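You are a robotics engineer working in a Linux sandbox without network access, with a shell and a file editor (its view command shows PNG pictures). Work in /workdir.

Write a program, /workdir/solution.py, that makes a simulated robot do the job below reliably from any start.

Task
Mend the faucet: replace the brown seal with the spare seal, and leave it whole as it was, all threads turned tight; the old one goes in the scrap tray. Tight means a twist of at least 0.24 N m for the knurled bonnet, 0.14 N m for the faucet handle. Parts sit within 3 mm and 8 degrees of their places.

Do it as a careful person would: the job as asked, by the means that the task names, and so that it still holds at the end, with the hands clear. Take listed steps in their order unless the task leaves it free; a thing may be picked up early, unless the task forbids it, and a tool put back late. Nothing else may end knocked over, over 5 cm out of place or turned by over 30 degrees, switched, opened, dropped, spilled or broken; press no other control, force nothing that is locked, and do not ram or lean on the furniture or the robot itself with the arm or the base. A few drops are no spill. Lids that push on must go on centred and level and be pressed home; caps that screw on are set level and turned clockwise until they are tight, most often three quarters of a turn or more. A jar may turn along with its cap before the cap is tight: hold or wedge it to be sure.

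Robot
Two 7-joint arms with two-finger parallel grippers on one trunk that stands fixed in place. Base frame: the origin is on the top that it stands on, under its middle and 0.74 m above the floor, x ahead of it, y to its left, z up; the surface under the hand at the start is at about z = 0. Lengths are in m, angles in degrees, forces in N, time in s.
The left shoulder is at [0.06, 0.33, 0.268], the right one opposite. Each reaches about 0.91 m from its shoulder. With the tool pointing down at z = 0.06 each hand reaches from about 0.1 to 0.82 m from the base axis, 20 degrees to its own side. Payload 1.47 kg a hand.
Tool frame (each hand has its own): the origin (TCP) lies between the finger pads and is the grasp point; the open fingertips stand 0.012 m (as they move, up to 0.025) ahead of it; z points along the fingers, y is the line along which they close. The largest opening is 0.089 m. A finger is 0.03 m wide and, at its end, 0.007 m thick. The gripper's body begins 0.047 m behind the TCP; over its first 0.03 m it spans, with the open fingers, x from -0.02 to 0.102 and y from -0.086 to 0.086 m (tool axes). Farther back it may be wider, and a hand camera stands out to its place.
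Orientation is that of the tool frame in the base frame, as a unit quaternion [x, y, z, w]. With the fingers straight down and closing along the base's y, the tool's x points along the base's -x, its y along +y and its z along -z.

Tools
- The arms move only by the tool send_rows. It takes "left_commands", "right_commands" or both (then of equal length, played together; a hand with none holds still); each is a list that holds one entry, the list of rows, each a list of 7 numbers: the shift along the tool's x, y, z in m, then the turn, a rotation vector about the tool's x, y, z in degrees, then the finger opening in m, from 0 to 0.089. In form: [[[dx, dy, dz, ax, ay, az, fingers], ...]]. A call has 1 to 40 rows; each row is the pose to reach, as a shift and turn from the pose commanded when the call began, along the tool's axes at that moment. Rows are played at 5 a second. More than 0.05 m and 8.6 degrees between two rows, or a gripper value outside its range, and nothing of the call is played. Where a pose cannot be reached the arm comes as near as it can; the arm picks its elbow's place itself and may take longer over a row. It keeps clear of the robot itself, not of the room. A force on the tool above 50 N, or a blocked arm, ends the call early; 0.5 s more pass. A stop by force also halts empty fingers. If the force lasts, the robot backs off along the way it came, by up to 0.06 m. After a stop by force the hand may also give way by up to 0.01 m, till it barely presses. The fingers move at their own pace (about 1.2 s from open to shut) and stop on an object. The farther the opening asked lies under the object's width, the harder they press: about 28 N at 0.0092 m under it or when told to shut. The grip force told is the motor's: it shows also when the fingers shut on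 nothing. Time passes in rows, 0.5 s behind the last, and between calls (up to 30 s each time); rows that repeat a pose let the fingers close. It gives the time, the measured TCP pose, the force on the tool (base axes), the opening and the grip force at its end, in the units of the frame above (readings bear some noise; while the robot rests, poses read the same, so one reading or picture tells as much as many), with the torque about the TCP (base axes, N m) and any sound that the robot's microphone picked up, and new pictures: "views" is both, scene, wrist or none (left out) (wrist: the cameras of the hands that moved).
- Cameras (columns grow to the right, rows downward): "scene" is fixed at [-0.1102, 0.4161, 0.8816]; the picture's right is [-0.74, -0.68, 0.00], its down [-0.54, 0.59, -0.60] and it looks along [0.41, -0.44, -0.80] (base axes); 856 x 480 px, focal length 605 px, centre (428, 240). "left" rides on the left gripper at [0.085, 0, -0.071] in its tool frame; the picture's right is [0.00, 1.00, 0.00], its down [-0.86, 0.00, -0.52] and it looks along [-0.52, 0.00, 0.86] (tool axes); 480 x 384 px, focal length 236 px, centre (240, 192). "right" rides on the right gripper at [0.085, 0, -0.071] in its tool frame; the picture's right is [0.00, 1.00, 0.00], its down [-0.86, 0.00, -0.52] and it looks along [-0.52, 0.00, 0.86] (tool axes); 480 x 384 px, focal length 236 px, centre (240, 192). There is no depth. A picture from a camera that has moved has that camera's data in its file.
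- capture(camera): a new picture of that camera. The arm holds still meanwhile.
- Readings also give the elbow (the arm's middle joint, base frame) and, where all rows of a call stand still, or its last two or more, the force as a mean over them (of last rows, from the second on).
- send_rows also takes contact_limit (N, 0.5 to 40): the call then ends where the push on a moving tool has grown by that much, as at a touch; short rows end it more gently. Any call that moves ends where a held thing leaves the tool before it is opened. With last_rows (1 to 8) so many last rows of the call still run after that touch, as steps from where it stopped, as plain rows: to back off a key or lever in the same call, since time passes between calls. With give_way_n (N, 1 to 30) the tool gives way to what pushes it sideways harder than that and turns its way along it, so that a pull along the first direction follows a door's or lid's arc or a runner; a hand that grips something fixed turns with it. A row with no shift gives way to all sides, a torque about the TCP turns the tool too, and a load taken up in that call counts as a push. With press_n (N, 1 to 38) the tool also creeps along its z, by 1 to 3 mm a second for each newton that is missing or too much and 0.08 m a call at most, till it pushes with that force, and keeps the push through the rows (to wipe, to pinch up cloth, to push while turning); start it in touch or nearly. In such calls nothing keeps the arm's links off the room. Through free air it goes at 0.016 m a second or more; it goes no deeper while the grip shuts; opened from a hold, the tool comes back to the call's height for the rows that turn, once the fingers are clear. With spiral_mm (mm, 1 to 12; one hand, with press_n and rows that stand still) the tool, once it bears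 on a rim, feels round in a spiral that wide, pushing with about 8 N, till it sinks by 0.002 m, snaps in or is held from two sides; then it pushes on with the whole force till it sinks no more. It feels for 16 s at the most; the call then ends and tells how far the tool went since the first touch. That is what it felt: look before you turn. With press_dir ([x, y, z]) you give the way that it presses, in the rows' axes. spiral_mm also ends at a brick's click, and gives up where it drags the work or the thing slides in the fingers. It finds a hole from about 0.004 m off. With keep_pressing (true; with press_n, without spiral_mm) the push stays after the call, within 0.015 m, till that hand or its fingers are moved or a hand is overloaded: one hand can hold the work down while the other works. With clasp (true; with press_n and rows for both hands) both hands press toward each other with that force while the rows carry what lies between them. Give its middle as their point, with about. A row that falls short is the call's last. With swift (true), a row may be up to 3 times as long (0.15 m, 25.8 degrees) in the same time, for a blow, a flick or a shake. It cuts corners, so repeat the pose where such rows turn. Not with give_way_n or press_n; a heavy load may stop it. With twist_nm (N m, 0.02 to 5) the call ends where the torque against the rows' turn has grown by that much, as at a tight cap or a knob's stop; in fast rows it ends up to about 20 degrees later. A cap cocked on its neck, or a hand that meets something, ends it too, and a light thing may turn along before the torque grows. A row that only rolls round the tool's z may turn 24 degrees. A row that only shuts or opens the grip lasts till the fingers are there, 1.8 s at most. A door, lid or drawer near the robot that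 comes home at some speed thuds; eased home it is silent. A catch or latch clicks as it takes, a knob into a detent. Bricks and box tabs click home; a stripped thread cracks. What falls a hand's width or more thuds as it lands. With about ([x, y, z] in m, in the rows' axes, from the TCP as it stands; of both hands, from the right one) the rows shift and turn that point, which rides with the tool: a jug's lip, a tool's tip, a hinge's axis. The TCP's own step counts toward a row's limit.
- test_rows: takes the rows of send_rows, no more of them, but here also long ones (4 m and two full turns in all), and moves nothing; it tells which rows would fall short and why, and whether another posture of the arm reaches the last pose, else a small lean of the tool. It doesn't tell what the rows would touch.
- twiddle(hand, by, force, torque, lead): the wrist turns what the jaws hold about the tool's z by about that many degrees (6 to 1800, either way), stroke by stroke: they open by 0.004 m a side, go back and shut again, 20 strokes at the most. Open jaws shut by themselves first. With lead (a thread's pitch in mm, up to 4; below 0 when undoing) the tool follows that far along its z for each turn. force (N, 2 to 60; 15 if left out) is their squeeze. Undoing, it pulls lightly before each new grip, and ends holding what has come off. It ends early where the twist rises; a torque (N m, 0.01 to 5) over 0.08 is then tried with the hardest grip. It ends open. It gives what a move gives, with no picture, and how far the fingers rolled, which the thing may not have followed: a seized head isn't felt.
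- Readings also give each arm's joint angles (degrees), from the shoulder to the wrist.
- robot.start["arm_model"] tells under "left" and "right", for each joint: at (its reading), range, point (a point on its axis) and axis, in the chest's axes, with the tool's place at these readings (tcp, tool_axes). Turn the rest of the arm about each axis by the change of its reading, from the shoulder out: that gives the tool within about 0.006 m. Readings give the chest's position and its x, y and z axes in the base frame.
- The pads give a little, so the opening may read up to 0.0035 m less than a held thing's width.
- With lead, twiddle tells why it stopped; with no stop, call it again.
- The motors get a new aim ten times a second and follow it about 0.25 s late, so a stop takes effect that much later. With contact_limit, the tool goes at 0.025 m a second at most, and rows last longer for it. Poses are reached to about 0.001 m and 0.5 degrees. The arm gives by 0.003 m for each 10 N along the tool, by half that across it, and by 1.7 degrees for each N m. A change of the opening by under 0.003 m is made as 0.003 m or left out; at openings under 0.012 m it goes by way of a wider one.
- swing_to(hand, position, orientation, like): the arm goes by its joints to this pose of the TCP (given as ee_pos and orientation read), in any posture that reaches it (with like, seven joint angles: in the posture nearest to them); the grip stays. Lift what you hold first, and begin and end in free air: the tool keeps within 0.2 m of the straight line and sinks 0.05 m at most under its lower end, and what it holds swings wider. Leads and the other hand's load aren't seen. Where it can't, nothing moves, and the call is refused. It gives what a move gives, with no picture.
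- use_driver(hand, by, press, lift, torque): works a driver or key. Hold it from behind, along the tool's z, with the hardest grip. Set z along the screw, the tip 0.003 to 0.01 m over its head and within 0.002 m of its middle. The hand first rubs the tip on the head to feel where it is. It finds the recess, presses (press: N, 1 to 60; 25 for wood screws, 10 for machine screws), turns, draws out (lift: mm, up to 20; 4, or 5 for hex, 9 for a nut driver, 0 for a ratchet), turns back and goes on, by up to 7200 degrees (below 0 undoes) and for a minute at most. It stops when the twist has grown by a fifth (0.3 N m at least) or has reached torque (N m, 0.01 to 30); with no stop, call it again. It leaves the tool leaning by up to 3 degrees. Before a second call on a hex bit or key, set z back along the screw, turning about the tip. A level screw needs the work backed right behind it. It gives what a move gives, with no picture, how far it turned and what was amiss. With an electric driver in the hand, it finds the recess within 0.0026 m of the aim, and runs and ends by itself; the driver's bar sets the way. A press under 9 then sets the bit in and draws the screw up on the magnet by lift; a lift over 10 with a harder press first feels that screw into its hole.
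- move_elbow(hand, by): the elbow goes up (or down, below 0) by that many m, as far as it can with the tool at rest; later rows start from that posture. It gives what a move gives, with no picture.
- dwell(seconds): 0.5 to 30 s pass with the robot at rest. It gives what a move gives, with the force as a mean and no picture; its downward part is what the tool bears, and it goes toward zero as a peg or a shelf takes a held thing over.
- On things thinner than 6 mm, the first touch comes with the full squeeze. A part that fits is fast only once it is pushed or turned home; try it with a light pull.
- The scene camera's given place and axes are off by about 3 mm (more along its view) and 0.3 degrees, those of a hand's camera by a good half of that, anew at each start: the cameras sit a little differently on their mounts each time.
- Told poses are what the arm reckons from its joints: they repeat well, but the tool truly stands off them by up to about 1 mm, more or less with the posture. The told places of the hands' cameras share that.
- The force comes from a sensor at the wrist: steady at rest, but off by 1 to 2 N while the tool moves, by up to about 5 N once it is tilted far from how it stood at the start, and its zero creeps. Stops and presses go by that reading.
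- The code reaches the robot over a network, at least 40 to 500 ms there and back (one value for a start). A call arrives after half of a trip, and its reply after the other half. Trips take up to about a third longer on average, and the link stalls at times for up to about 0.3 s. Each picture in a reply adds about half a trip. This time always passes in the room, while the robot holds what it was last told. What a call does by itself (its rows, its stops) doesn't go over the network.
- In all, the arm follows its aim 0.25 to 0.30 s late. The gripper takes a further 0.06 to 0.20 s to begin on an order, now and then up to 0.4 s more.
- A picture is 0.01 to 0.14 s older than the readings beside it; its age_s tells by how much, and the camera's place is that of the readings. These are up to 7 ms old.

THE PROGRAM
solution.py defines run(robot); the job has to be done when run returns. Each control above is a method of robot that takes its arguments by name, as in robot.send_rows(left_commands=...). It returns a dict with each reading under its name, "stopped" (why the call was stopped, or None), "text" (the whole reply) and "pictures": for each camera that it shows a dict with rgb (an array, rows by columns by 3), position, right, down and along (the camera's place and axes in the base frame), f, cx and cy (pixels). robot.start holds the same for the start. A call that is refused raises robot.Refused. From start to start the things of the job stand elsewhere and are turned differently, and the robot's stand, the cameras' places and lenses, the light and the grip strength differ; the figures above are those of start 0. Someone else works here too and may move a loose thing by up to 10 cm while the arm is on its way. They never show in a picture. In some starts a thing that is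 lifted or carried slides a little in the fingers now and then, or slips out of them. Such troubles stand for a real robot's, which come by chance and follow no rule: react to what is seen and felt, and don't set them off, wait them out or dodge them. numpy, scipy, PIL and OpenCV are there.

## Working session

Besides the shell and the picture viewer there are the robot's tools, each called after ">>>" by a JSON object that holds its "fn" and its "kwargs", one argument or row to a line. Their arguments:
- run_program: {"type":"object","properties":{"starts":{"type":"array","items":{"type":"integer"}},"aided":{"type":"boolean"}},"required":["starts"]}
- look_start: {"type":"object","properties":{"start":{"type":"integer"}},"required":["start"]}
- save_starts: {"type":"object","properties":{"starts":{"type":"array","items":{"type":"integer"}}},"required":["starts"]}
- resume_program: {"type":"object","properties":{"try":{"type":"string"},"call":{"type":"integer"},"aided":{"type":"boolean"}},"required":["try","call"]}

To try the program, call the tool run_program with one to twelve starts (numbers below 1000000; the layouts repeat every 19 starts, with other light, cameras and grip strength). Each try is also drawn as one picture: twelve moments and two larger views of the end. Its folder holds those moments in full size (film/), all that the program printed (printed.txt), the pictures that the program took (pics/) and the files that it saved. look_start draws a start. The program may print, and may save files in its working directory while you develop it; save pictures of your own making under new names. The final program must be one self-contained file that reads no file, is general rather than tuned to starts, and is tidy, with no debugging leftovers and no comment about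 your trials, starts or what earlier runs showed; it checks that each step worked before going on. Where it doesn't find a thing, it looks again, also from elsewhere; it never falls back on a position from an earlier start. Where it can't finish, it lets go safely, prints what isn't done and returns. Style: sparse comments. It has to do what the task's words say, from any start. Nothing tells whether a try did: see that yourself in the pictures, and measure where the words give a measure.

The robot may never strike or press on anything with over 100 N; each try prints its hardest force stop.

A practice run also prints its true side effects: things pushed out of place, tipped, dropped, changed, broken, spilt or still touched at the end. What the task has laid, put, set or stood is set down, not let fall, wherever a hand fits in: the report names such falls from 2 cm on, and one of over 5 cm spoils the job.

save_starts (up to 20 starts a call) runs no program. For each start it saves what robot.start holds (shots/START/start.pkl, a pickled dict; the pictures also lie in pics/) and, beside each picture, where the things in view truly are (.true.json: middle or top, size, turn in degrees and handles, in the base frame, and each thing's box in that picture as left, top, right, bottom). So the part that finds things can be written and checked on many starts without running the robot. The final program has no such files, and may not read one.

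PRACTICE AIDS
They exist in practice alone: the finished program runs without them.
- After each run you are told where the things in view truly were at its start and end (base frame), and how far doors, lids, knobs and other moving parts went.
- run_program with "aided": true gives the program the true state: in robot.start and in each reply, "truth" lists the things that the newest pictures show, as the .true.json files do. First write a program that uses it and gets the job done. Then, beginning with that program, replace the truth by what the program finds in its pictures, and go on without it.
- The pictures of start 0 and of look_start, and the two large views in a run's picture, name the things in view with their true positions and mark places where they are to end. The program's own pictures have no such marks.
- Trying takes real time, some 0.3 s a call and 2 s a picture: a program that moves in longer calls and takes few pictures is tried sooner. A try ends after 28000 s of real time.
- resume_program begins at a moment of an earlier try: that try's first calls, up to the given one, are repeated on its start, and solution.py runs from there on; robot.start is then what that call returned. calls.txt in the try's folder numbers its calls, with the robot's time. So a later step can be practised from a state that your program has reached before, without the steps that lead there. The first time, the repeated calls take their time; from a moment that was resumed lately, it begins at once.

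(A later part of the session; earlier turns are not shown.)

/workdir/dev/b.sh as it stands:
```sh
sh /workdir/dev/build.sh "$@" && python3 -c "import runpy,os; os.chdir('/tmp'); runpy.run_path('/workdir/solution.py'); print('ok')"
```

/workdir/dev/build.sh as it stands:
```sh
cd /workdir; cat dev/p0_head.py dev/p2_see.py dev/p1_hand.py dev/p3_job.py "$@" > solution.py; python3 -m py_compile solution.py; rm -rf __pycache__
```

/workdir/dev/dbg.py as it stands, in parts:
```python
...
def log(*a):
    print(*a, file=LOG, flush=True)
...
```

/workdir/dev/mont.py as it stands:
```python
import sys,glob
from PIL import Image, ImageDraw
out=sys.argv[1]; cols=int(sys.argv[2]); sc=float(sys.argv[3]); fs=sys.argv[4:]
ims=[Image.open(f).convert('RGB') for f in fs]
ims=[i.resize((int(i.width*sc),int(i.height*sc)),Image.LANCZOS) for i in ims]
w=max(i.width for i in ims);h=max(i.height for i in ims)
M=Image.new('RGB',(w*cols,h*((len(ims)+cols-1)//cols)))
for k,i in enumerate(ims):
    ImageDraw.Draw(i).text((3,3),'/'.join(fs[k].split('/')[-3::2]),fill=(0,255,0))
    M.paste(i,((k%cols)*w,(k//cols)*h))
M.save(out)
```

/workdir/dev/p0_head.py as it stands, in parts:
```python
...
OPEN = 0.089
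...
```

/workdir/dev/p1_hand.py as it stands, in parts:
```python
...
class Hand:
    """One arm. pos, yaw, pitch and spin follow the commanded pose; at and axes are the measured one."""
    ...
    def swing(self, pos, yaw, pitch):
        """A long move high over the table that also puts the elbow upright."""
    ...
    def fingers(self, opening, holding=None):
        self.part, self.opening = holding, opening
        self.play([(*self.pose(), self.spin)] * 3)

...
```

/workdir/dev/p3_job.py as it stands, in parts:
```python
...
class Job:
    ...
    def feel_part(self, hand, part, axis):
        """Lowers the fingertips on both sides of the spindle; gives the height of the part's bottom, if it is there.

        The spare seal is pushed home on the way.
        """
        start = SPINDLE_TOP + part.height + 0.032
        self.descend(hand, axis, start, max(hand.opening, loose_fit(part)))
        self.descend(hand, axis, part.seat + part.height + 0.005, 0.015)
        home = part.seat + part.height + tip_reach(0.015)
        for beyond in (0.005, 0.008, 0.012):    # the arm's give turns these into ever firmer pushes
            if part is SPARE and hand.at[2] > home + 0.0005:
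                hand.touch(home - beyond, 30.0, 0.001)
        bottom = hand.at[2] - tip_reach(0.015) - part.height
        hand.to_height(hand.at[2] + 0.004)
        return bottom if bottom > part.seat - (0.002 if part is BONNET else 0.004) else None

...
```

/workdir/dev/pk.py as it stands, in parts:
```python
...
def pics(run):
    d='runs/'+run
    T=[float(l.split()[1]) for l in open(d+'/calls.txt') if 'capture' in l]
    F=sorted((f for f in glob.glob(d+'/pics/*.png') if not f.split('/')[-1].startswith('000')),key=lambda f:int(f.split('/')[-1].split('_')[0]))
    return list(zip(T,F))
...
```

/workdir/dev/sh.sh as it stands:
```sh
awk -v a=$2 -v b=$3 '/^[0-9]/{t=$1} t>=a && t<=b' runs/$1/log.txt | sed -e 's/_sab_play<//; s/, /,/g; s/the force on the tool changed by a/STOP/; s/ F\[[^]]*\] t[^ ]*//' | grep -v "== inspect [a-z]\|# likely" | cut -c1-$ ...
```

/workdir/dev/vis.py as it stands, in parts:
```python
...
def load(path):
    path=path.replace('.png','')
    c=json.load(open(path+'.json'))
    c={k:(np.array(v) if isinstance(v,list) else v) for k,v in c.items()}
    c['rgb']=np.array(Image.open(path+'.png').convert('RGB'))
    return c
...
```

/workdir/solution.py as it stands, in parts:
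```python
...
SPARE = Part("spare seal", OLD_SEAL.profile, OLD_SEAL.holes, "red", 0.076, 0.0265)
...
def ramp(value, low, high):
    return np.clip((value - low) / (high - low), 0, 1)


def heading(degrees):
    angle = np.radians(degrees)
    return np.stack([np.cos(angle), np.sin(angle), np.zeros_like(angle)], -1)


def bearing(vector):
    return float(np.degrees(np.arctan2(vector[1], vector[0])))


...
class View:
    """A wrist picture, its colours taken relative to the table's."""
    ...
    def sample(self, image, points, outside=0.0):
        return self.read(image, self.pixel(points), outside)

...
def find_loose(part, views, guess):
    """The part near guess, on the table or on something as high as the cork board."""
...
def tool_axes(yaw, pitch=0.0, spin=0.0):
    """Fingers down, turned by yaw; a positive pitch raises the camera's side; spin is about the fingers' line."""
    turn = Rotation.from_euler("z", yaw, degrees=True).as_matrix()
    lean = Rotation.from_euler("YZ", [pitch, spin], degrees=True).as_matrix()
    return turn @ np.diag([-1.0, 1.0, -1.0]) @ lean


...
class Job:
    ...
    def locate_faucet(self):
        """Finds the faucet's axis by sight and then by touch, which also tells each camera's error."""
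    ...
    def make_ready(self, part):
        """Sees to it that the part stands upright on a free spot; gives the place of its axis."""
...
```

```bash
cd /workdir && cmp solution.py runs/056_start600/solution.py && echo same && python3 - <<'EOF'
import sys; sys.path.insert(0,'dev'); import pk
for s in range(600,612):
    P=pk.pics(f'056_start{s}')[11:]
    print(s,len(P),' '.join(f"{round(t)}:{f.split('/')[-1][:-4].replace('_left','L').replace('_right','R')}" for t,f in P))
EOF
grep -h -i "force\|stop\|left the" runs/056_start606/calls.txt runs/056_start608/calls.txt | head
```

```text
same
600 12 87:069L 116:090L 213:156L 323:223L 349:241L 363:246R 434:286R 440:290R 448:294L 511:323L 548:344L 701:415L
601 15 79:066L 125:090L 227:161L 249:179L 355:248L 380:265L 394:271R 462:309R 468:313R 476:317L 517:345L 542:363L 602:392L 641:415L 793:487L
602 26 91:069L 122:091L 226:154L 349:228L 378:246L 392:251R 473:293R 480:297R 488:301L 512:313L 517:316L 525:320L 538:324L 541:326L 544:328L 547:331L 549:333L 552:335L 559:338R 562:340R 566:342R 576:347L 607:365L 672:391L 715:411L 902:498L
603 13 98:070L 133:091L 248:160L 382:236L 413:254L 428:260R 510:299R 519:303R 530:307R 540:311L 613:341L 660:364L 844:442L
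604 12 81:066L 112:091L 210:160L 317:230L 344:248L 360:255R 434:297R 440:301R 448:306L 506:332L 547:356L 698:427L
605 17 99:071L 128:090L 155:106L 184:122L 214:136L 261:155L 296:174L 412:238L 544:309L 576:326L 591:331R 672:370R 679:374R 688:378L 757:409L 801:429L 975:502L
606 26 77:066L 103:084L 112:088L 126:094L 136:099L 138:102L 139:104L 142:106L 143:108L 146:111L 152:114R 154:117R 156:119R 162:124L 198:146L 288:207L 392:274L 416:292L 430:297R 498:336R 506:339R 516:344R 523:348L 587:378L 626:400L 778:479L
607 12 88:069L 121:094L 216:158L 328:230L 354:247L 368:253R 446:293R 457:297R 463:301L 527:330L 568:353L 723:426L
608 12 92:070L 124:091L 234:157L 363:233L 393:250L 408:256R 486:295R 493:299R 502:303L 569:332L 612:354L 781:425L
609 31 102:071L 134:092L 250:160L 396:242L 427:260L 442:265R 532:305R 543:310R 552:314L 617:345L 639:355L 645:358L 653:361L 667:365L 670:367L 672:369L 675:372L 678:374L 682:376L 689:379R 691:381R 694:383R 703:387L 713:393L 721:396L 735:401L 740:404L 749:408L 802:426L 854:452L 1052:536L
610 62 89:067L 122:090L 236:163L 359:236L 387:253L 401:259R 478:298R 485:303R 493:307L 559:337L 580:347L 584:350L 592:353L 605:358L 608:360L 610:362L 612:364L 614:366L 617:368L 624:371R 626:373R 630:375R 639:380L 644:383L 652:386L 663:389L 668:392L 676:396L 714:416L 756:438L 798:462L 801:464L 803:466L 805:468L 807:470L 811:472L 818:475R 820:477R 823:479R 831:483L 842:489L 850:492L 898:512L 904:515L 914:518L 926:523L 929:525L 931:527L 934:529L 936:531L 938:533L 945:536R 947:538R 950:540R 957:544L 962:547L 971:550L 983:554L 988:557L 997:560L 1037:581L 1192:644L
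611 13 89:068L 132:090L 243:162L 359:230L 388:247L 403:253R 484:294R 493:298R 503:302R 512:306L 584:339L 626:360L 803:437L
```

```bash
cd /workdir && R=runs/056_start; python3 dev/mont.py pics/a1.png 5 0.62 ${R}601/pics/309_right.png ${R}606/pics/339_right.png ${R}611/pics/437_left.png ${R}601/pics/179_left.png ${R}601/pics/363_left.png ${R}602/pics/313_left.png ${R}602/pics/347_left.png ${R}605/pics/106_left.png ${R}605/pics/136_left.png ${R}606/pics/084_left.png ${R}609/pics/355_left.png ${R}609/pics/404_left.png ${R}610/pics/347_left.png ${R}610/pics/392_left.png ${R}610/pics/557_left.png; for s in 606 608; do grep -c . ${R}$s/calls.txt; cat ${R}$s/printed.txt; done
```

```text
494
The faucet is mended.
443
The faucet is mended.
```

View /workdir/pics/a1.png

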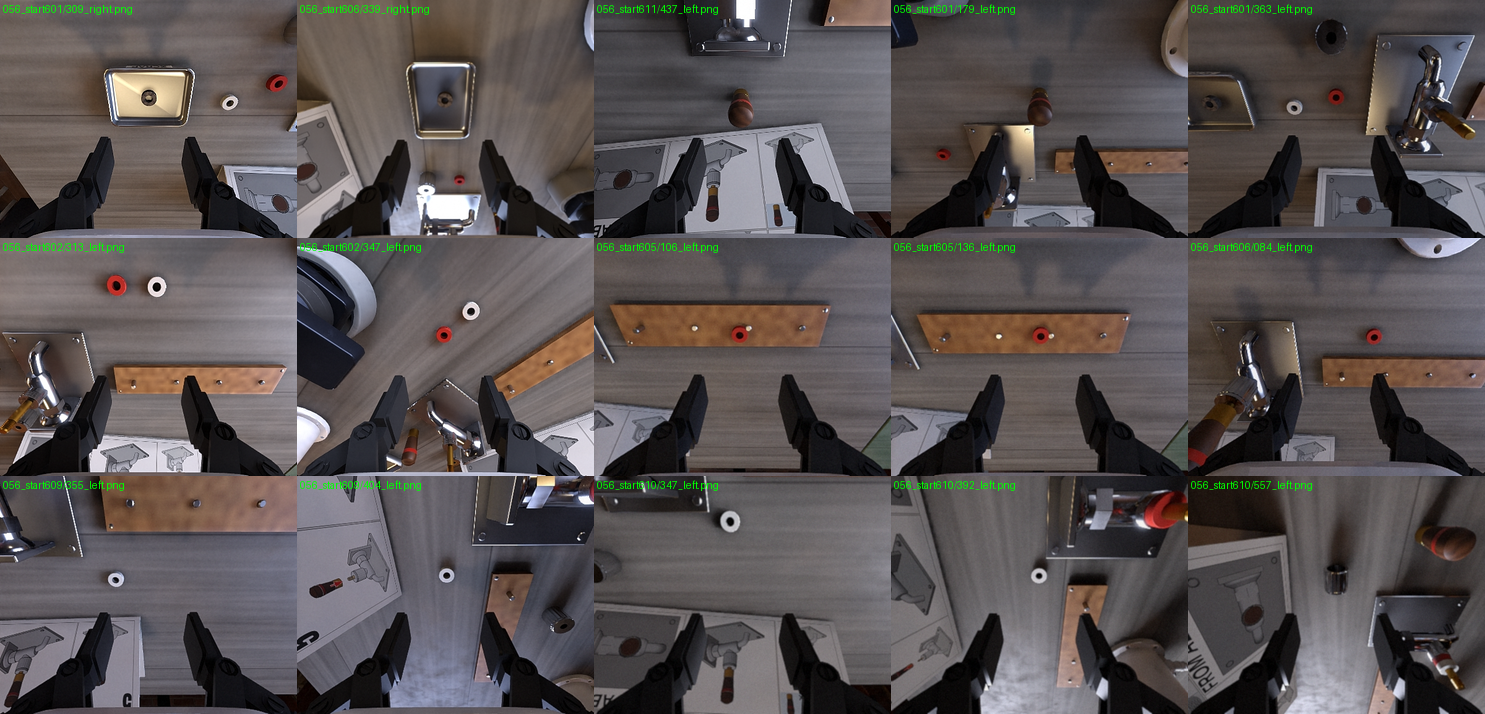

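```bash
cd /workdir && cp solution.py dev/final_056.py && cat > dev/x12.py <<'EOF'

def run(robot):
    job=Job(robot); job.locate_faucet()
    try: job.make_ready(SPARE); log("== SAB ok")
    except Unfinished as e: log("== SAB FAILED",e)
EOF
sh dev/b.sh dev/dbg.py dev/x12.py; R=runs/056_start; ls ${R}611/film | tail -3; python3 dev/mont.py pics/a1.png 3 0.6 ${R}611/film/$(ls ${R}611/film | tail -3 | head -1) ${R}611/film/$(ls ${R}611/film | tail -2 | head -1) ${R}611/film/$(ls ${R}611/film | tail -1)
```

```text
ok
09_696s.png
10_820s.png
11_947s.png
```

View /workdir/pics/a1.png

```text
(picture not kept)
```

```bash
cd /workdir && ls runs | tail -2 && tail -6 solution.py && tail -1 runs/056_start611/calls.txt && cmp dev/final_056.py runs/056_start600/solution.py && echo "clean copy safe"
```

```text
056_start610
056_start611
Hand.look=_look

def run(robot):
    job=Job(robot); job.locate_faucet()
    try: job.make_ready(SPARE); log("== SAB ok")
    except Unfinished as e: log("== SAB FAILED",e)
445 946.5 s swing_to
clean copy safe
```

>>> {"fn": "run_program", "kwargs": {
  "starts": [605],
  "aided": true
}}

```text
start 605: the program ran to its end; ended at 322 s after 153 calls; force stops 0; side effects: none; picture: runs/057_start605/film.png
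truly, at the start (base frame, m): spare seal middle [0.3, 0.315, 0.015], turned -34.0 degrees; knurled bonnet middle [0.27, 0.045, 0.08], turned -90.0 degrees; faucet handle middle [0.27, 0.045, 0.14], turned -90.0 degrees; scrap top [0.29, -0.255, 0.004], turned -90.0 degrees; faucet leaflet middle [0.542, -0.022, 0.133], turned -99.0 degrees
truly, at the end (base frame, m): spare seal middle [0.18, 0.144, 0.005], turned 23.0 degrees; knurled bonnet middle [0.27, 0.045, 0.08], turned -90.0 degrees; faucet handle middle [0.27, 0.045, 0.14], turned -90.0 degrees; scrap top [0.29, -0.255, 0.004], turned -90.0 degrees; faucet leaflet middle [0.542, -0.022, 0.133], turned -99.0 degrees; scrap tray middle [0.29, -0.255, 0.01], turned -90.0 degrees
```

```bash
cd /workdir && awk '/^[0-9]/{t=$1} t>=92' runs/057_start605/log.txt | grep -v "== inspect [a-z]\|== shift\|#" | sed -e 's/, /,/g; s/the force on the tool changed by a/STOP/; s/ t-\?0[.0-9]* / /; s/to_height<//' | cut -c1-135 | head -80
```

```text
93.7 l fingers<feel_axis<locate_faucet [269.8,45.0,160.1] y0 w45.9 F[-0.1,0.3,-0.1] 
== feel_axis -> [270.1  45.    0. ]
97.4 l hover<inspect<find [296.2,318.0,140.3] y0 w59.9 F[-0.1,-0.1,-0.3] 
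== inspect -> 0.93 [300.2,315.0,14.5] ax[0.0,0.0,1.0] lv0.01
102.4 l shift<make_ready [291.9,317.1,110.1] y-15 w42.9 F[0.1,0.2,-0.2] 
106.1 l touch<land [292.1,317.4,40.2] y-15 w42.9 F[0.0,0.1,0.0] 
108.3 l touch<land [293.0,316.9,34.1] y-15 w42.9 F[0.1,0.1,-0.1] STOP
109.6 l seize<shift [293.0,316.9,36.0] y-15 w42.9 F[0.4,0.0,-0.2] 
111.8 l fingers<grip<seize [294.2,321.2,36.2] y-15 w17.3 F[3.1,13.7,-0.1]  | spare [303,320,15] y-37 t0
113.2 l touch<seize [294.4,321.7,36.3] y-15 w15.9 F[0.1,2.2,-0.1] STOP | spare [303,320,15] y-37 t1
114.8 l fingers<seize<shift [294.7,321.1,36.3] y-15 w42.4 F[-0.1,-0.1,0.0]  | spare [303,320,15] y-37 t0
120.1 l seize<shift [294.1,321.4,146.4] y-15 w42.4 F[0.0,0.1,-0.2] 
121.7 l swing<hover [294.2,321.0,280.2] y-15 w59.7 F[0.1,0.1,-0.3] 
124.2 l swing<hover<inspect [280.4,100.9,300.0] y0 w59.7 F[0.0,0.2,-0.3] 
128.2 l hover<inspect<find [300.0,315.3,140.4] y-0 w59.7 F[0.1,0.2,-0.2] 
== inspect -> 0.92 [303.6,320.2,14.5] ax[0.0,0.0,1.0] lv0.01
135.2 l shift<make_ready [304.0,320.6,109.5] y90 w42.4 F[-0.1,0.2,-0.1] 
139.0 l touch<land [303.8,320.4,40.6] y90 w42.4 F[-0.1,0.2,-0.2] 
141.2 l touch<land [303.9,320.3,33.8] y90 w42.4 F[-0.1,-0.4,0.4] STOP
142.3 l seize<shift [303.9,320.4,35.9] y90 w42.4 F[0.0,0.2,-0.6] 
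145.7 l fingers<grip<seize [296.3,320.6,35.8] y90 w19.2 F[-16.3,0.2,11.0]  | spare [295,313,15] y-37 t0
147.2 l touch<seize [295.0,320.6,35.6] y90 w17.3 F[-2.1,0.0,1.1] STOP | spare [294,313,15] y-37 t0
148.8 l fingers<seize<shift [295.9,320.7,35.7] y90 w43.2 F[-0.1,0.0,-0.3]  | spare [295,313,15] y-36 t0
154.2 l seize<shift [295.2,320.7,146.7] y90 w43.2 F[-0.1,0.0,-0.2] 
158.8 l hover<inspect<find [304.2,319.8,140.2] y-0 w60.5 F[-0.6,0.2,-0.5] 
== inspect -> 0.93 [295.0,313.3,14.5] ax[0.0,0.0,1.0] lv0.01
164.6 l shift<make_ready [295.5,313.3,109.9] y45 w43.2 F[-0.2,0.1,-0.2] 
168.4 l touch<land [295.6,313.4,39.9] y45 w43.2 F[-0.2,0.0,-0.3] 
170.7 l touch<land [296.0,313.1,34.1] y45 w43.5 F[-0.3,-0.1,0.1] STOP
171.8 l seize<shift [296.0,313.1,35.8] y45 w43.2 F[0.0,0.0,-0.2] 
178.2 l fingers<grip<seize [292.1,317.4,36.2] y45 w24.0 F[-9.3,16.5,6.6]  | spare [292,314,15] y-28 t0
179.3 l touch<seize [291.3,318.2,36.3] y45 w21.3 F[-1.9,2.9,1.1] STOP | spare [290,314,15] y-24 t0
180.9 l fingers<seize<shift [291.5,317.4,36.4] y45 w43.2 F[0.0,0.0,-0.4]  | spare [290,313,15] y-22 t0
186.2 l seize<shift [291.8,318.0,146.9] y45 w43.2 F[-0.2,0.1,-0.5] 
189.7 l hover<inspect<find [295.2,312.4,140.0] y0 w59.9 F[-0.2,0.0,-0.4] 
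== inspect -> 0.93 [290.0,312.4,14.5] ax[0.0,0.0,1.0] lv0.01
194.6 l shift<make_ready [290.0,311.8,109.9] y-15 w43.2 F[-0.1,0.2,-0.3] 
198.4 l touch<land [290.0,312.0,40.5] y-15 w43.2 F[-0.1,0.0,-0.3] 
200.6 l touch<land [290.4,311.8,33.9] y-15 w43.2 F[0.0,0.2,0.2] STOP
201.7 l seize<shift [290.5,311.8,35.9] y-15 w43.2 F[-0.2,0.1,-0.1] 
208.1 l fingers<grip<seize [292.2,317.7,36.3] y-15 w24.3 F[0.8,18.1,0.4]  | spare [292,315,15] y-29 t0
209.4 l touch<seize [292.3,318.2,36.3] y-15 w23.5 F[-0.3,2.7,0.1] STOP | spare [292,315,15] y-31 t0
211.0 l fingers<seize<shift [291.9,317.2,36.1] y-15 w43.2 F[-0.2,0.1,-0.2]  | spare [292,313,15] y-30 t0
216.4 l seize<shift [292.0,317.8,146.6] y-15 w43.2 F[-0.1,0.1,-0.2]  | spare [292,312,15] y-30 t0
218.0 l swing<hover [292.3,317.3,280.9] y-15 w60.5 F[0.0,0.0,-0.1] 
220.5 l swing<hover<inspect [280.1,101.0,300.1] y-0 w60.5 F[-0.2,0.0,-0.3] 
224.5 l hover<inspect<find [290.7,312.6,139.5] y-0 w60.5 F[-0.3,-0.1,0.0] 
== inspect -> 0.93 [291.9,312.2,14.5] ax[0.0,0.0,1.0] lv0.01
236.7 l shift<make_ready [292.6,312.2,110.2] y-60 w43.2 F[-0.3,0.0,0.0] 
240.5 l touch<land [292.2,311.9,40.2] y-60 w43.2 F[-0.2,0.1,-0.1] 
242.7 l touch<land [292.8,312.0,34.0] y-60 w43.2 F[-0.1,0.2,-0.1] STOP
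243.9 l seize<shift [292.7,311.7,36.0] y-60 w43.2 F[-0.2,0.1,-0.1] 
246.1 l fingers<grip<seize [293.8,312.2,36.1] y-60 w17.3 F[2.2,1.7,0.0]  | spare [293,313,15] y-30 t0
247.4 l touch<seize [292.2,311.9,44.3] y-60 w15.9 F[-0.3,0.0,-0.1]  | spare [292,312,23] y-35 t0
253.4 l set_down<shift<make_ready [229.6,218.2,111.6] y132 w0.0 F[0.0,0.1,-0.2] the held thing left the tool; the  | spare [251,231,10]
255.0 l fingers<back_off<shift [229.5,218.4,111.3] y132 w50.0 F[-0.1,0.2,-0.2]  | spare [251,232,10] y35 t148
256.6 l back_off<shift [229.7,218.2,159.5] y132 w50.0 F[-0.3,0.1,-0.3] 
262.2 l hover<inspect<find [231.7,218.5,139.9] y0 w59.9 F[-0.1,-0.1,-0.1] 
== inspect -> 0.92 [251.9,231.7,4.5] ax[0.0,0.0,1.0] lv0.0
269.2 l shift<make_ready [251.9,231.4,110.1] y90 w43.2 F[-0.3,0.1,-0.3] 
273.7 l touch<land [251.8,231.3,34.0] y90 w43.2 F[0.0,1.0,2.0] STOP
274.8 l seize<shift [251.7,231.2,36.2] y90 w43.2 F[-0.1,0.1,-0.1] 
277.0 l fingers<grip<seize [251.8,231.2,36.2] y90 w0.0 F[0.1,0.1,0.0]  | spare [246,231,5] y30 t180
279.4 l fingers<seize<shift [251.9,231.1,36.2] y90 w42.4 F[0.1,0.1,0.1] 
284.4 l seize<shift [251.4,231.6,136.7] y90 w42.4 F[-0.1,0.0,-0.2] 
288.8 l hover<inspect<find [251.7,231.5,139.9] y-0 w59.7 F[0.2,0.1,-0.1] 
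== inspect -> 0.94 [246.3,230.6,4.5] ax[0.0,0.0,1.0] lv0.0
293.6 l shift<make_ready [238.3,230.5,109.8] y0 w42.4 F[0.2,0.0,0.2] 
297.8 l touch<land [238.2,230.7,30.4] y-0 w42.4 F[0.1,0.2,0.0] 
300.1 l touch<land [238.5,230.2,24.0] y-0 w42.4 F[0.3,-0.1,0.5] STOP
301.3 l seize<shift [238.4,230.3,25.9] y-0 w42.4 F[0.1,0.3,0.0] 
303.5 l fingers<grip<seize [238.7,230.1,26.0] y-0 w15.9 F[0.3,-0.4,0.7]  | spare [246,230,5] y23 t180
304.9 l touch<seize [238.6,230.3,34.6] y-0 w15.9 F[-0.4,0.5,0.2]  | spare [246,230,13] y23 t180
307.6 l set_down<shift<make_ready [171.8,144.1,111.1] y-0 w15.9 F[0.1,0.2,0.1]  | spare [180,144,90] y23 t180
311.9 l touch<land [172.3,143.9,30.1] y-0 w15.9 F[0.2,0.2,0.1]  | spare [180,144,9] y23 t180
313.9 l touch<land [172.4,143.5,25.7] y-0 w15.9 F[0.2,0.1,0.1] STOP | spare [180,143,5] y23 t180
315.9 l fingers<set_down<shift [172.4,143.6,25.6] y-0 w39.2 F[0.2,0.2,0.0]  | spare [180,144,5] y23 t180
318.5 l set_down<shift<make_ready [172.1,144.5,65.8] y-0 w39.2 F[0.1,0.1,-0.2] 
320.7 l hover<inspect<find [180.0,143.6,139.7] y-0 w60.5 F[-0.1,0.1,0.0] 
== inspect -> 0.95 [180.2,143.5,4.5] ax[0.0,0.0,1.0] lv0.0
```

```bash
cd /workdir && cp dev/final_056.py solution.py && cat > /tmp/t.py <<'EOF'
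import sys,json,re,runpy,numpy as np
from PIL import Image
sys.path.insert(0,'dev'); import pk
G=runpy.run_path('dev/final_056.py'); globals().update(G)
def prof(f,c):
    j=json.load(open(f[:-4]+'.json')); j['rgb']=np.array(Image.open(f).convert('RGB')); v=View(j)
    s=find_loose(SPARE,[v],np.array(c)); ring=heading(np.arange(0.,360.,10.)); out=[]
    for extra in (.005,.006):
        n=ramp(v.sample(v.edges,s.centre+ring*(SPARE.radius+extra)),.04,.15)
        cost=[6*np.mean(n*(ring@tool_axes(y)[:,1])**2) for y in range(0,180,15)]
        out.append(f"{''.join(str(int(9*x)) if x>.11 else '.' for x in n)} best yaw {15*int(np.argmin(cost)):3d} gap {max(cost)-min(cost):.2f}")
    return np.round(s.centre*1000).astype(int).tolist(),out
P=pk.pics('057_start605')[11:]
for (t,f),c in zip(P,[(.3,.315,0),(.303,.32,0),(.295,.313,0),(.29,.312,0),(.292,.312,0),(.252,.231,0)]):
    c,o=prof(f,c); print(round(t),c,'peg at',round(bearing(np.array([293-c[0],328-c[1]]))%360),*o)
for run,c in (('056_start600',(.11,.23,0)),('056_start602',(.301,.049,0)),('056_start608',(.264,.3,0)),('056_start609',(.301,.137,0)),('052_start500',(.215,.152,0)),('052_start510',(.3,.315,0)),('056_start603',(.31,.078,0))):
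    c,o=prof(pk.pics(run)[11][1],c); print(run[-3:],c,*o)
EOF
python3 /tmp/t.py
```

```text
98 [300, 314, 14] peg at 117 331........58.9864311.............13 best yaw 150 gap 0.75 431........39296521..............124 best yaw 150 gap 0.72
129 [303, 320, 14] peg at 141 56661........39279.11...........2666 best yaw 165 gap 1.06 .1353........2949622............3531 best yaw 165 gap 0.81
159 [295, 313, 14] peg at 98 .........1919321...111.............. best yaw 120 gap 0.38 ..........929.11.................... best yaw 120 gap 0.38
190 [290, 312, 14] peg at 79 ........9196.......11............... best yaw  90 gap 0.40 ........9595........................ best yaw  90 gap 0.46
225 [292, 312, 14] peg at 86 ........752932......1............... best yaw 105 gap 0.44 ........39391....................... best yaw 105 gap 0.45
263 [252, 231, 4] peg at 67 9999799923.......1123221...1.9999899 best yaw  15 gap 0.48 76432988.3.......12221.1...1.9992146 best yaw  15 gap 0.16
600 [112, 230, 4] .........122331.......73....2321.... best yaw 105 gap 0.27 ......................44....241..... best yaw  75 gap 0.14
602 [304, 48, 14] 7762...............791........72.147 best yaw   0 gap 0.78 67731..............971.......251.115 best yaw   0 gap 0.73
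608 [268, 297, 4] 3322.......369566621...6351246211222 best yaw 135 gap 0.52 ...........466.1.1.....4541144...... best yaw 105 gap 0.41
609 [302, 136, 14] 7741.............................157 best yaw   0 gap 0.56 6672.........................1...366 best yaw   0 gap 0.57
500 [219, 152, 4] 564421.....28943321...29.....1312344 best yaw 165 gap 0.56 ...........868.........92....12..... best yaw 105 gap 0.35
510 [301, 314, 14] 432........48.94643221............23 best yaw 165 gap 0.67 542........29198620...............34 best yaw 150 gap 0.75
603 [309, 76, 4] ..............................1..... best yaw 120 gap 0.02 ..............................1..... best yaw 120 gap 0.01
```

```bash
cd /workdir && sed -i 's/for extra in (.005,.006):/for extra in (.004,.005):/; s/n=ramp(v.sample(v.edges,s.centre+ring\*(SPARE.radius+extra)),.04,.15)/n=ramp(v.sample(v.edges,s.centre+ring*(SPARE.radius+extra)+np.array([-.5,.5])[:,None,None]*UP*SPARE.height).min(0),.04,.15)/' /tmp/t.py && python3 /tmp/t.py
```

```text
98 [300, 314, 14] peg at 117 443..........197632..1...........135 best yaw 165 gap 0.79 4441........1.253................245 best yaw 165 gap 0.60
129 [303, 320, 14] peg at 141 ..245........2416422...........1542. best yaw 165 gap 0.52 ...251........11.421...........142.. best yaw   0 gap 0.24
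159 [295, 313, 14] peg at 98 .............221....1............... best yaw 150 gap 0.10 ..........11..1..................... best yaw 120 gap 0.10
190 [290, 312, 14] peg at 79 .........3.1.1...................... best yaw 105 gap 0.07 .........33......................... best yaw 105 gap 0.14
225 [292, 312, 14] peg at 86 ...........231...................... best yaw 120 gap 0.11 ..........131....................... best yaw 105 gap 0.14
263 [252, 231, 4] peg at 67 33.1.59963.......12231111...3898.134 best yaw  90 gap 0.26 .....1996.......12212.......1293.... best yaw  75 gap 0.32
600 [112, 230, 4] ............................241..... best yaw 105 gap 0.16 ............................14...... best yaw 105 gap 0.13
602 [304, 48, 14] 56751..............391.......54...25 best yaw  15 gap 0.64 12562..............69.........2.1.32 best yaw  15 gap 0.64
608 [268, 297, 4] ...........1772322.1.1.3513372...... best yaw 120 gap 0.42 ............52.......1..6.114....... best yaw  90 gap 0.22
609 [302, 136, 14] 5564.........................1..1466 best yaw   0 gap 0.58 23571...........................2653 best yaw   0 gap 0.48
500 [219, 152, 4] ............9911.......41....31..... best yaw 120 gap 0.38 ............93......1..31....11..... best yaw 120 gap 0.17
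510 [301, 314, 14] 543..........498632111...........145 best yaw 165 gap 0.89 4442..........493................354 best yaw 165 gap 0.67
603 [309, 76, 4] .............................1...... best yaw 105 gap 0.02 .................................... best yaw   0 gap 0.00
```

```bash
cd /workdir && cat > dev/x13.py <<'EOF'

def run(robot):
    robot.start.setdefault("arm_model",{"left":{"point":[[.06,.33,0]]},"right":{"point":[[.06,-.33,0]]}})
    hand=Hand(robot,"left"); hand.fingers(OPEN); hand.swing((.22,.12,.27),0,0)
    print([(t["name"],t["centre"],t["tilt"]) for t in robot.capture(camera="left")["truth"]])
EOF
sh dev/b.sh dev/x13.py
```

```text
ok
```

>>> {"fn": "resume_program", "kwargs": {
  "try": "runs/056_start611",
  "call": 445,
  "aided": true
}}

```text
start 611: the program crashed; ended at 952 s after 3 calls; force stops 0; side effects: none; picture: runs/058_start611/film.png
truly, at the start (base frame, m): spare seal middle [0.314, 0.136, 0.005], turned -137.0 degrees; knurled bonnet middle [0.22, 0.045, 0.08], turned -90.0 degrees; faucet handle middle [0.22, 0.045, 0.14], turned -90.0 degrees; scrap top [0.24, -0.255, 0.004], turned -90.0 degrees; faucet leaflet middle [0.528, -0.016, 0.133], turned -83.0 degrees; scrap tray middle [0.24, -0.255, 0.01], turned -90.0 degrees
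truly, at the end (base frame, m): knurled bonnet middle [0.22, 0.045, 0.08], turned 87.0 degrees; faucet handle middle [0.22, 0.045, 0.14], turned -77.0 degrees; brown seal middle [0.239, -0.26, 0.009], turned -90.0 degrees; scrap top [0.24, -0.255, 0.004], turned -90.0 degrees; faucet leaflet middle [0.528, -0.016, 0.133], turned -83.0 degrees; scrap tray middle [0.24, -0.255, 0.01], turned -90.0 degrees
Traceback (most recent call last):
  File "solution.py", line 1319, in run
    print([(t["name"],t["centre"],t["tilt"]) for t in robot.capture(camera="left")["truth"]])
                      ~^^^^^^^^^^
KeyError: 'centre'
```

```bash
cd /workdir && sh dev/b.sh dev/dbg.py
```

```text
ok
```

>>> {"fn": "run_program", "kwargs": {
  "starts": [606,608],
  "aided": true
}}

```text
start 606: the program ran to its end; ended at 1090 s after 605 calls; force stops 1, the hardest at 50 N; side effects: none; picture: runs/059_start606/film.png
truly, at the start (base frame, m): spare seal middle [0.22, 0.217, 0.005], turned 44.0 degrees; knurled bonnet middle [0.27, 0.095, 0.08], turned -90.0 degrees; faucet handle middle [0.27, 0.095, 0.14], turned -90.0 degrees; scrap top [0.29, -0.205, 0.004], turned -90.0 degrees; faucet leaflet middle [0.571, 0.0, 0.133], turned -94.0 degrees
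truly, at the end (base frame, m): knurled bonnet middle [0.27, 0.095, 0.081], turned 107.0 degrees; faucet handle middle [0.27, 0.095, 0.14], turned -96.0 degrees; brown seal middle [0.285, -0.21, 0.009], turned -124.0 degrees; scrap top [0.29, -0.205, 0.004], turned -90.0 degrees
The faucet is mended.

start 608: the program ran to its end; ended at 1116 s after 507 calls; force stops 0; side effects: none; picture: runs/059_start608/film.png
truly, at the start (base frame, m): spare seal middle [0.264, 0.3, 0.015], turned -166.0 degrees; knurled bonnet middle [0.27, 0.045, 0.08], turned -90.0 degrees; faucet handle middle [0.27, 0.045, 0.14], turned -90.0 degrees; scrap top [0.29, -0.255, 0.004], turned -90.0 degrees; faucet leaflet middle [0.512, 0.123, 0.133], turned -77.0 degrees
truly, at the end (base frame, m): knurled bonnet middle [0.27, 0.045, 0.081], turned 172.0 degrees; faucet handle middle [0.27, 0.045, 0.14], turned -95.0 degrees; brown seal middle [0.291, -0.255, 0.009], turned -90.0 degrees; scrap top [0.29, -0.255, 0.004], turned -90.0 degrees; scrap tray middle [0.29, -0.255, 0.01], turned -90.0 degrees
The faucet is mended.
```

```bash
cd /workdir && cp dev/final_056.py solution.py && python3 dev/ov.py runs/059_* | cut -c1-520; grep -B3 -A1 "passed its" runs/059_start606/log.txt | sed -e 's/, /,/g' | cut -c1-150
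```

```text
start606 1089 shift 390:SLIP f26.7 441:bro0.71@285,-208,4/up 488:no-spa0.03 survey shift 585:SLIP fNone shift 644:SLIP fNone shift 747:FORCESTOP@to_height<touch<feel_p f0.6 789:slipx4t1 f0.7 f5.4 tw0.41 f0.8 f4.1 tw0.24 f-0.4 
start608 1116 shift f-0.5 f-0.1 653:no-knu0.14 survey 719:no-knu0.18 748:knu0.75@341,-90,16/up shift f4.2 tw0.35 f0.0 f3.2 tw0.2 f-1.4 
740.3 l descend<feel_part<mount [270.4,95.1,157.6] y0 w14.4 F[0.3,0.3,-0.6] t0.01 
742.9 l to_height<touch<descend [270.5,94.8,118.3] y0 w14.4 F[0.4,0.3,-0.5] t0.01 the force on the tool changed by a | spare [271,95,87] y-110 t0
746.3 l to_height<touch<feel_part [271.4,93.9,110.9] y0 w14.8 F[-2.6,2.1,11.4] t0.02  | spare [271,95,81] y-109 t0
747.7 l to_height<touch<feel_part [271.5,93.6,111.0] y0 w14.8 F[0.2,0.2,0.6] t0.01 the force on the tool passed its l
751.0 l to_height<touch<feel_part [271.4,92.9,110.8] y0 w14.4 F[-0.5,1.0,2.3] t0.01 the force on the tool changed by a
```

```bash
cd /workdir && sed -i 's/if part is SPARE and hand.at\[2\] > home + 0.0005:/if part is SPARE and hand.at[2] > home + 0.0012:/' dev/p3_job.py && sh dev/b.sh && diff dev/final_056.py solution.py
```

```text
ok
1103c1103
<             if part is SPARE and hand.at[2] > home + 0.0005:
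---
>             if part is SPARE and hand.at[2] > home + 0.0012:
```

>>> {"fn": "run_program", "kwargs": {
  "starts": [707,708,709,710,711,712,713,714,715,716,719,720]
}}

```text
start 707: the program ran to its end; ended at 878 s after 436 calls; force stops 0; side effects: none; picture: runs/060_start707/film.png
truly, at the start (base frame, m): spare seal middle [0.112, 0.116, 0.005], turned 72.0 degrees; knurled bonnet middle [0.27, -0.005, 0.08], turned -90.0 degrees; faucet handle middle [0.27, -0.005, 0.14], turned -90.0 degrees; scrap top [0.29, -0.305, 0.004], turned -90.0 degrees; faucet leaflet middle [0.532, -0.025, 0.133], turned -72.0 degrees; scrap tray middle [0.29, -0.305, 0.01], turned -90.0 degrees
truly, at the end (base frame, m): knurled bonnet middle [0.27, -0.005, 0.081], turned 107.0 degrees; faucet handle middle [0.27, -0.005, 0.14], turned -81.0 degrees; brown seal middle [0.29, -0.305, 0.009], turned -94.0 degrees; scrap top [0.29, -0.305, 0.004], turned -90.0 degrees; scrap tray middle [0.29, -0.305, 0.01], turned -90.0 degrees
The faucet is mended.

start 708: the program ran to its end; ended at 872 s after 461 calls; force stops 0; side effects: none; picture: runs/060_start708/film.png
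truly, at the start (base frame, m): spare seal middle [0.337, 0.159, 0.005], turned 84.0 degrees; knurled bonnet middle [0.22, -0.055, 0.08], turned -90.0 degrees; faucet handle middle [0.22, -0.055, 0.14], turned -90.0 degrees; scrap top [0.24, -0.355, 0.004], turned -90.0 degrees; faucet leaflet middle [0.556, -0.017, 0.133], turned -90.0 degrees; scrap tray middle [0.24, -0.355, 0.01], turned -90.0 degrees
truly, at the end (base frame, m): knurled bonnet middle [0.22, -0.055, 0.081], turned 105.0 degrees; faucet handle middle [0.22, -0.055, 0.14], turned -131.0 degrees; brown seal middle [0.24, -0.36, 0.009], turned -120.0 degrees; scrap top [0.24, -0.355, 0.004], turned -90.0 degrees; scrap tray middle [0.24, -0.355, 0.01], turned -90.0 degrees
The faucet is mended.

start 709: the program ran to its end; ended at 851 s after 442 calls; force stops 0; side effects: none; picture: runs/060_start709/film.png
truly, at the start (base frame, m): spare seal middle [0.215, 0.152, 0.015], turned 118.0 degrees; knurled bonnet middle [0.22, -0.005, 0.08], turned -90.0 degrees; faucet handle middle [0.22, -0.005, 0.14], turned -90.0 degrees; scrap top [0.24, -0.305, 0.004], turned -90.0 degrees; faucet leaflet middle [0.472, -0.048, 0.133], turned -109.0 degrees; scrap tray middle [0.24, -0.305, 0.01], turned -90.0 degrees
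truly, at the end (base frame, m): knurled bonnet middle [0.22, -0.005, 0.081], turned 105.0 degrees; faucet handle middle [0.22, -0.005, 0.14], turned -98.0 degrees; brown seal middle [0.24, -0.31, 0.009], turned -137.0 degrees; scrap top [0.24, -0.305, 0.004], turned -90.0 degrees; scrap tray middle [0.24, -0.305, 0.01], turned -90.0 degrees
The faucet is mended.

start 710: the program ran to its end; ended at 1012 s after 506 calls; force stops 0; side effects: none; picture: runs/060_start710/film.png
truly, at the start (base frame, m): spare seal middle [0.364, 0.126, 0.005], turned -84.0 degrees; knurled bonnet middle [0.22, 0.045, 0.08], turned -90.0 degrees; faucet handle middle [0.22, 0.045, 0.14], turned -90.0 degrees; scrap top [0.24, -0.255, 0.004], turned -90.0 degrees; faucet leaflet middle [0.528, -0.022, 0.133], turned -100.0 degrees; scrap tray middle [0.24, -0.255, 0.01], turned -90.0 degrees
truly, at the end (base frame, m): knurled bonnet middle [0.22, 0.045, 0.081], turned -122.0 degrees; faucet handle middle [0.22, 0.045, 0.14], turned -81.0 degrees; brown seal middle [0.24, -0.26, 0.009], turned -90.0 degrees; scrap top [0.24, -0.255, 0.004], turned -90.0 degrees; tin beaker middle [0.33, 0.9, 0.058], turned -90.0 degrees; scrap tray middle [0.24, -0.255, 0.01], turned -90.0 degrees
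The faucet is mended.

start 711: the program ran to its end; ended at 894 s after 441 calls; force stops 0; side effects: none; picture: runs/060_start711/film.png
truly, at the start (base frame, m): spare seal middle [0.396, 0.304, 0.005], turned 122.0 degrees; knurled bonnet middle [0.27, -0.005, 0.08], turned -90.0 degrees; faucet handle middle [0.27, -0.005, 0.14], turned -90.0 degrees; scrap top [0.29, -0.305, 0.004], turned -90.0 degrees; faucet leaflet middle [0.544, -0.015, 0.133], turned -83.0 degrees; scrap tray middle [0.29, -0.305, 0.01], turned -90.0 degrees
truly, at the end (base frame, m): knurled bonnet middle [0.27, -0.005, 0.081], turned 45.0 degrees; faucet handle middle [0.27, -0.005, 0.14], turned 84.0 degrees; brown seal middle [0.285, -0.3, 0.009], turned -90.0 degrees; scrap top [0.29, -0.305, 0.004], turned -90.0 degrees; scrap tray middle [0.29, -0.305, 0.01], turned -90.0 degrees
The faucet is mended.

start 712: the program ran to its end; ended at 1330 s after 610 calls; force stops 0; side effects: none; picture: runs/060_start712/film.png
truly, at the start (base frame, m): spare seal middle [0.182, 0.254, 0.005], turned 27.0 degrees; knurled bonnet middle [0.27, -0.105, 0.08], turned -90.0 degrees; faucet handle middle [0.27, -0.105, 0.14], turned -90.0 degrees; scrap top [0.29, -0.405, 0.004], turned -90.0 degrees; faucet leaflet middle [0.573, -0.025, 0.133], turned -108.0 degrees; scrap tray middle [0.29, -0.405, 0.01], turned -90.0 degrees
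truly, at the end (base frame, m): knurled bonnet middle [0.27, -0.105, 0.081], turned 89.0 degrees; faucet handle middle [0.27, -0.105, 0.14], turned -118.0 degrees; brown seal middle [0.289, -0.409, 0.009], turned -105.0 degrees; scrap top [0.29, -0.405, 0.004], turned -90.0 degrees; scrap tray middle [0.29, -0.405, 0.01], turned -90.0 degrees
The faucet is mended.

start 713: the program ran to its end; ended at 903 s after 435 calls; force stops 0; side effects: none; picture: runs/060_start713/film.png
truly, at the start (base frame, m): spare seal middle [0.162, 0.212, 0.005], turned -85.0 degrees; knurled bonnet middle [0.22, 0.045, 0.08], turned -90.0 degrees; faucet handle middle [0.22, 0.045, 0.14], turned -90.0 degrees; scrap top [0.24, -0.255, 0.004], turned -90.0 degrees; faucet leaflet middle [0.525, 0.171, 0.133], turned -94.0 degrees; scrap tray middle [0.24, -0.255, 0.01], turned -90.0 degrees
truly, at the end (base frame, m): knurled bonnet middle [0.22, 0.045, 0.081], turned 98.0 degrees; faucet handle middle [0.22, 0.045, 0.14], turned -82.0 degrees; tin beaker middle [0.33, 0.9, 0.058], turned -90.0 degrees
The faucet is mended.

start 714: the program ran to its end; ended at 1010 s after 568 calls; force stops 0; side effects: none; picture: runs/060_start714/film.png
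truly, at the start (base frame, m): spare seal middle [0.11, 0.23, 0.005], turned -112.0 degrees; knurled bonnet middle [0.27, -0.005, 0.08], turned -90.0 degrees; faucet handle middle [0.27, -0.005, 0.14], turned -90.0 degrees; scrap top [0.29, -0.305, 0.004], turned -90.0 degrees; faucet leaflet middle [0.584, 0.098, 0.133], turned -75.0 degrees; scrap tray middle [0.29, -0.305, 0.01], turned -90.0 degrees
truly, at the end (base frame, m): knurled bonnet middle [0.27, -0.005, 0.081], turned 119.0 degrees; faucet handle middle [0.27, -0.005, 0.14], turned -97.0 degrees; brown seal middle [0.286, -0.305, 0.009], turned -115.0 degrees; scrap top [0.29, -0.305, 0.004], turned -90.0 degrees; scrap tray middle [0.29, -0.305, 0.01], turned -90.0 degrees
The faucet is mended.

start 715: the program ran to its end; ended at 1142 s after 602 calls; force stops 0; side effects: none; picture: runs/060_start715/film.png
truly, at the start (base frame, m): spare seal middle [0.375, 0.146, 0.005], turned -59.0 degrees; knurled bonnet middle [0.27, 0.045, 0.08], turned -90.0 degrees; faucet handle middle [0.27, 0.045, 0.14], turned -90.0 degrees; scrap top [0.29, -0.255, 0.004], turned -90.0 degrees; scrap tray middle [0.29, -0.255, 0.01], turned -90.0 degrees; faucet leaflet middle [0.547, 0.102, 0.133], turned -93.0 degrees
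truly, at the end (base frame, m): knurled bonnet middle [0.27, 0.045, 0.081], turned 86.0 degrees; faucet handle middle [0.27, 0.045, 0.14], turned -100.0 degrees; brown seal middle [0.29, -0.255, 0.009], turned -90.0 degrees; scrap top [0.29, -0.255, 0.004], turned -90.0 degrees; scrap tray middle [0.29, -0.255, 0.01], turned -90.0 degrees
The faucet is mended.

start 716: the program ran to its end; ended at 834 s after 439 calls; force stops 0; side effects: none; picture: runs/060_start716/film.png
truly, at the start (base frame, m): spare seal middle [0.301, 0.049, 0.015], turned -135.0 degrees; knurled bonnet middle [0.27, -0.055, 0.08], turned -90.0 degrees; faucet handle middle [0.27, -0.055, 0.14], turned -90.0 degrees; scrap top [0.29, -0.355, 0.004], turned -90.0 degrees; faucet leaflet middle [0.564, 0.014, 0.133], turned -96.0 degrees; scrap tray middle [0.29, -0.355, 0.01], turned -90.0 degrees
truly, at the end (base frame, m): knurled bonnet middle [0.27, -0.055, 0.081], turned 105.0 degrees; faucet handle middle [0.27, -0.055, 0.14], turned -100.0 degrees; brown seal middle [0.29, -0.355, 0.009], turned -90.0 degrees; scrap top [0.29, -0.355, 0.004], turned -90.0 degrees; scrap tray middle [0.29, -0.355, 0.01], turned -90.0 degrees; tin beaker middle [0.38, 0.8, 0.058], turned -90.0 degrees; bath cover middle [0.245, 0.84, 0.017], turned -90.0 degrees
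The faucet is mended.

start 719: the program ran to its end; ended at 1041 s after 543 calls; force stops 0; side effects: none; picture: runs/060_start719/film.png
truly, at the start (base frame, m): spare seal middle [0.3, 0.315, 0.015], turned -34.0 degrees; knurled bonnet middle [0.27, 0.045, 0.08], turned -90.0 degrees; faucet handle middle [0.27, 0.045, 0.14], turned -90.0 degrees; scrap top [0.29, -0.255, 0.004], turned -90.0 degrees; faucet leaflet middle [0.542, -0.022, 0.133], turned -99.0 degrees; scrap tray middle [0.29, -0.255, 0.01], turned -90.0 degrees
truly, at the end (base frame, m): knurled bonnet middle [0.27, 0.045, 0.081], turned 105.0 degrees; faucet handle middle [0.27, 0.045, 0.14], turned -94.0 degrees; brown seal middle [0.29, -0.255, 0.009], turned -90.0 degrees; scrap top [0.29, -0.255, 0.004], turned -90.0 degrees; scrap tray middle [0.29, -0.255, 0.01], turned -90.0 degrees
The faucet is mended.

start 720: the program ran to its end; ended at 914 s after 446 calls; force stops 0; side effects: none; picture: runs/060_start720/film.png
truly, at the start (base frame, m): spare seal middle [0.219, 0.218, 0.005], turned 44.0 degrees; knurled bonnet middle [0.27, 0.095, 0.08], turned -90.0 degrees; faucet handle middle [0.27, 0.095, 0.14], turned -90.0 degrees; scrap top [0.29, -0.205, 0.004], turned -90.0 degrees; faucet leaflet middle [0.571, 0.0, 0.133], turned -94.0 degrees; scrap tray middle [0.29, -0.205, 0.01], turned -90.0 degrees
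truly, at the end (base frame, m): knurled bonnet middle [0.27, 0.095, 0.081], turned 103.0 degrees; faucet handle middle [0.27, 0.095, 0.14], turned -109.0 degrees; brown seal middle [0.291, -0.21, 0.009], turned -90.0 degrees; scrap top [0.29, -0.205, 0.004], turned -90.0 degrees
The faucet is mended.
```

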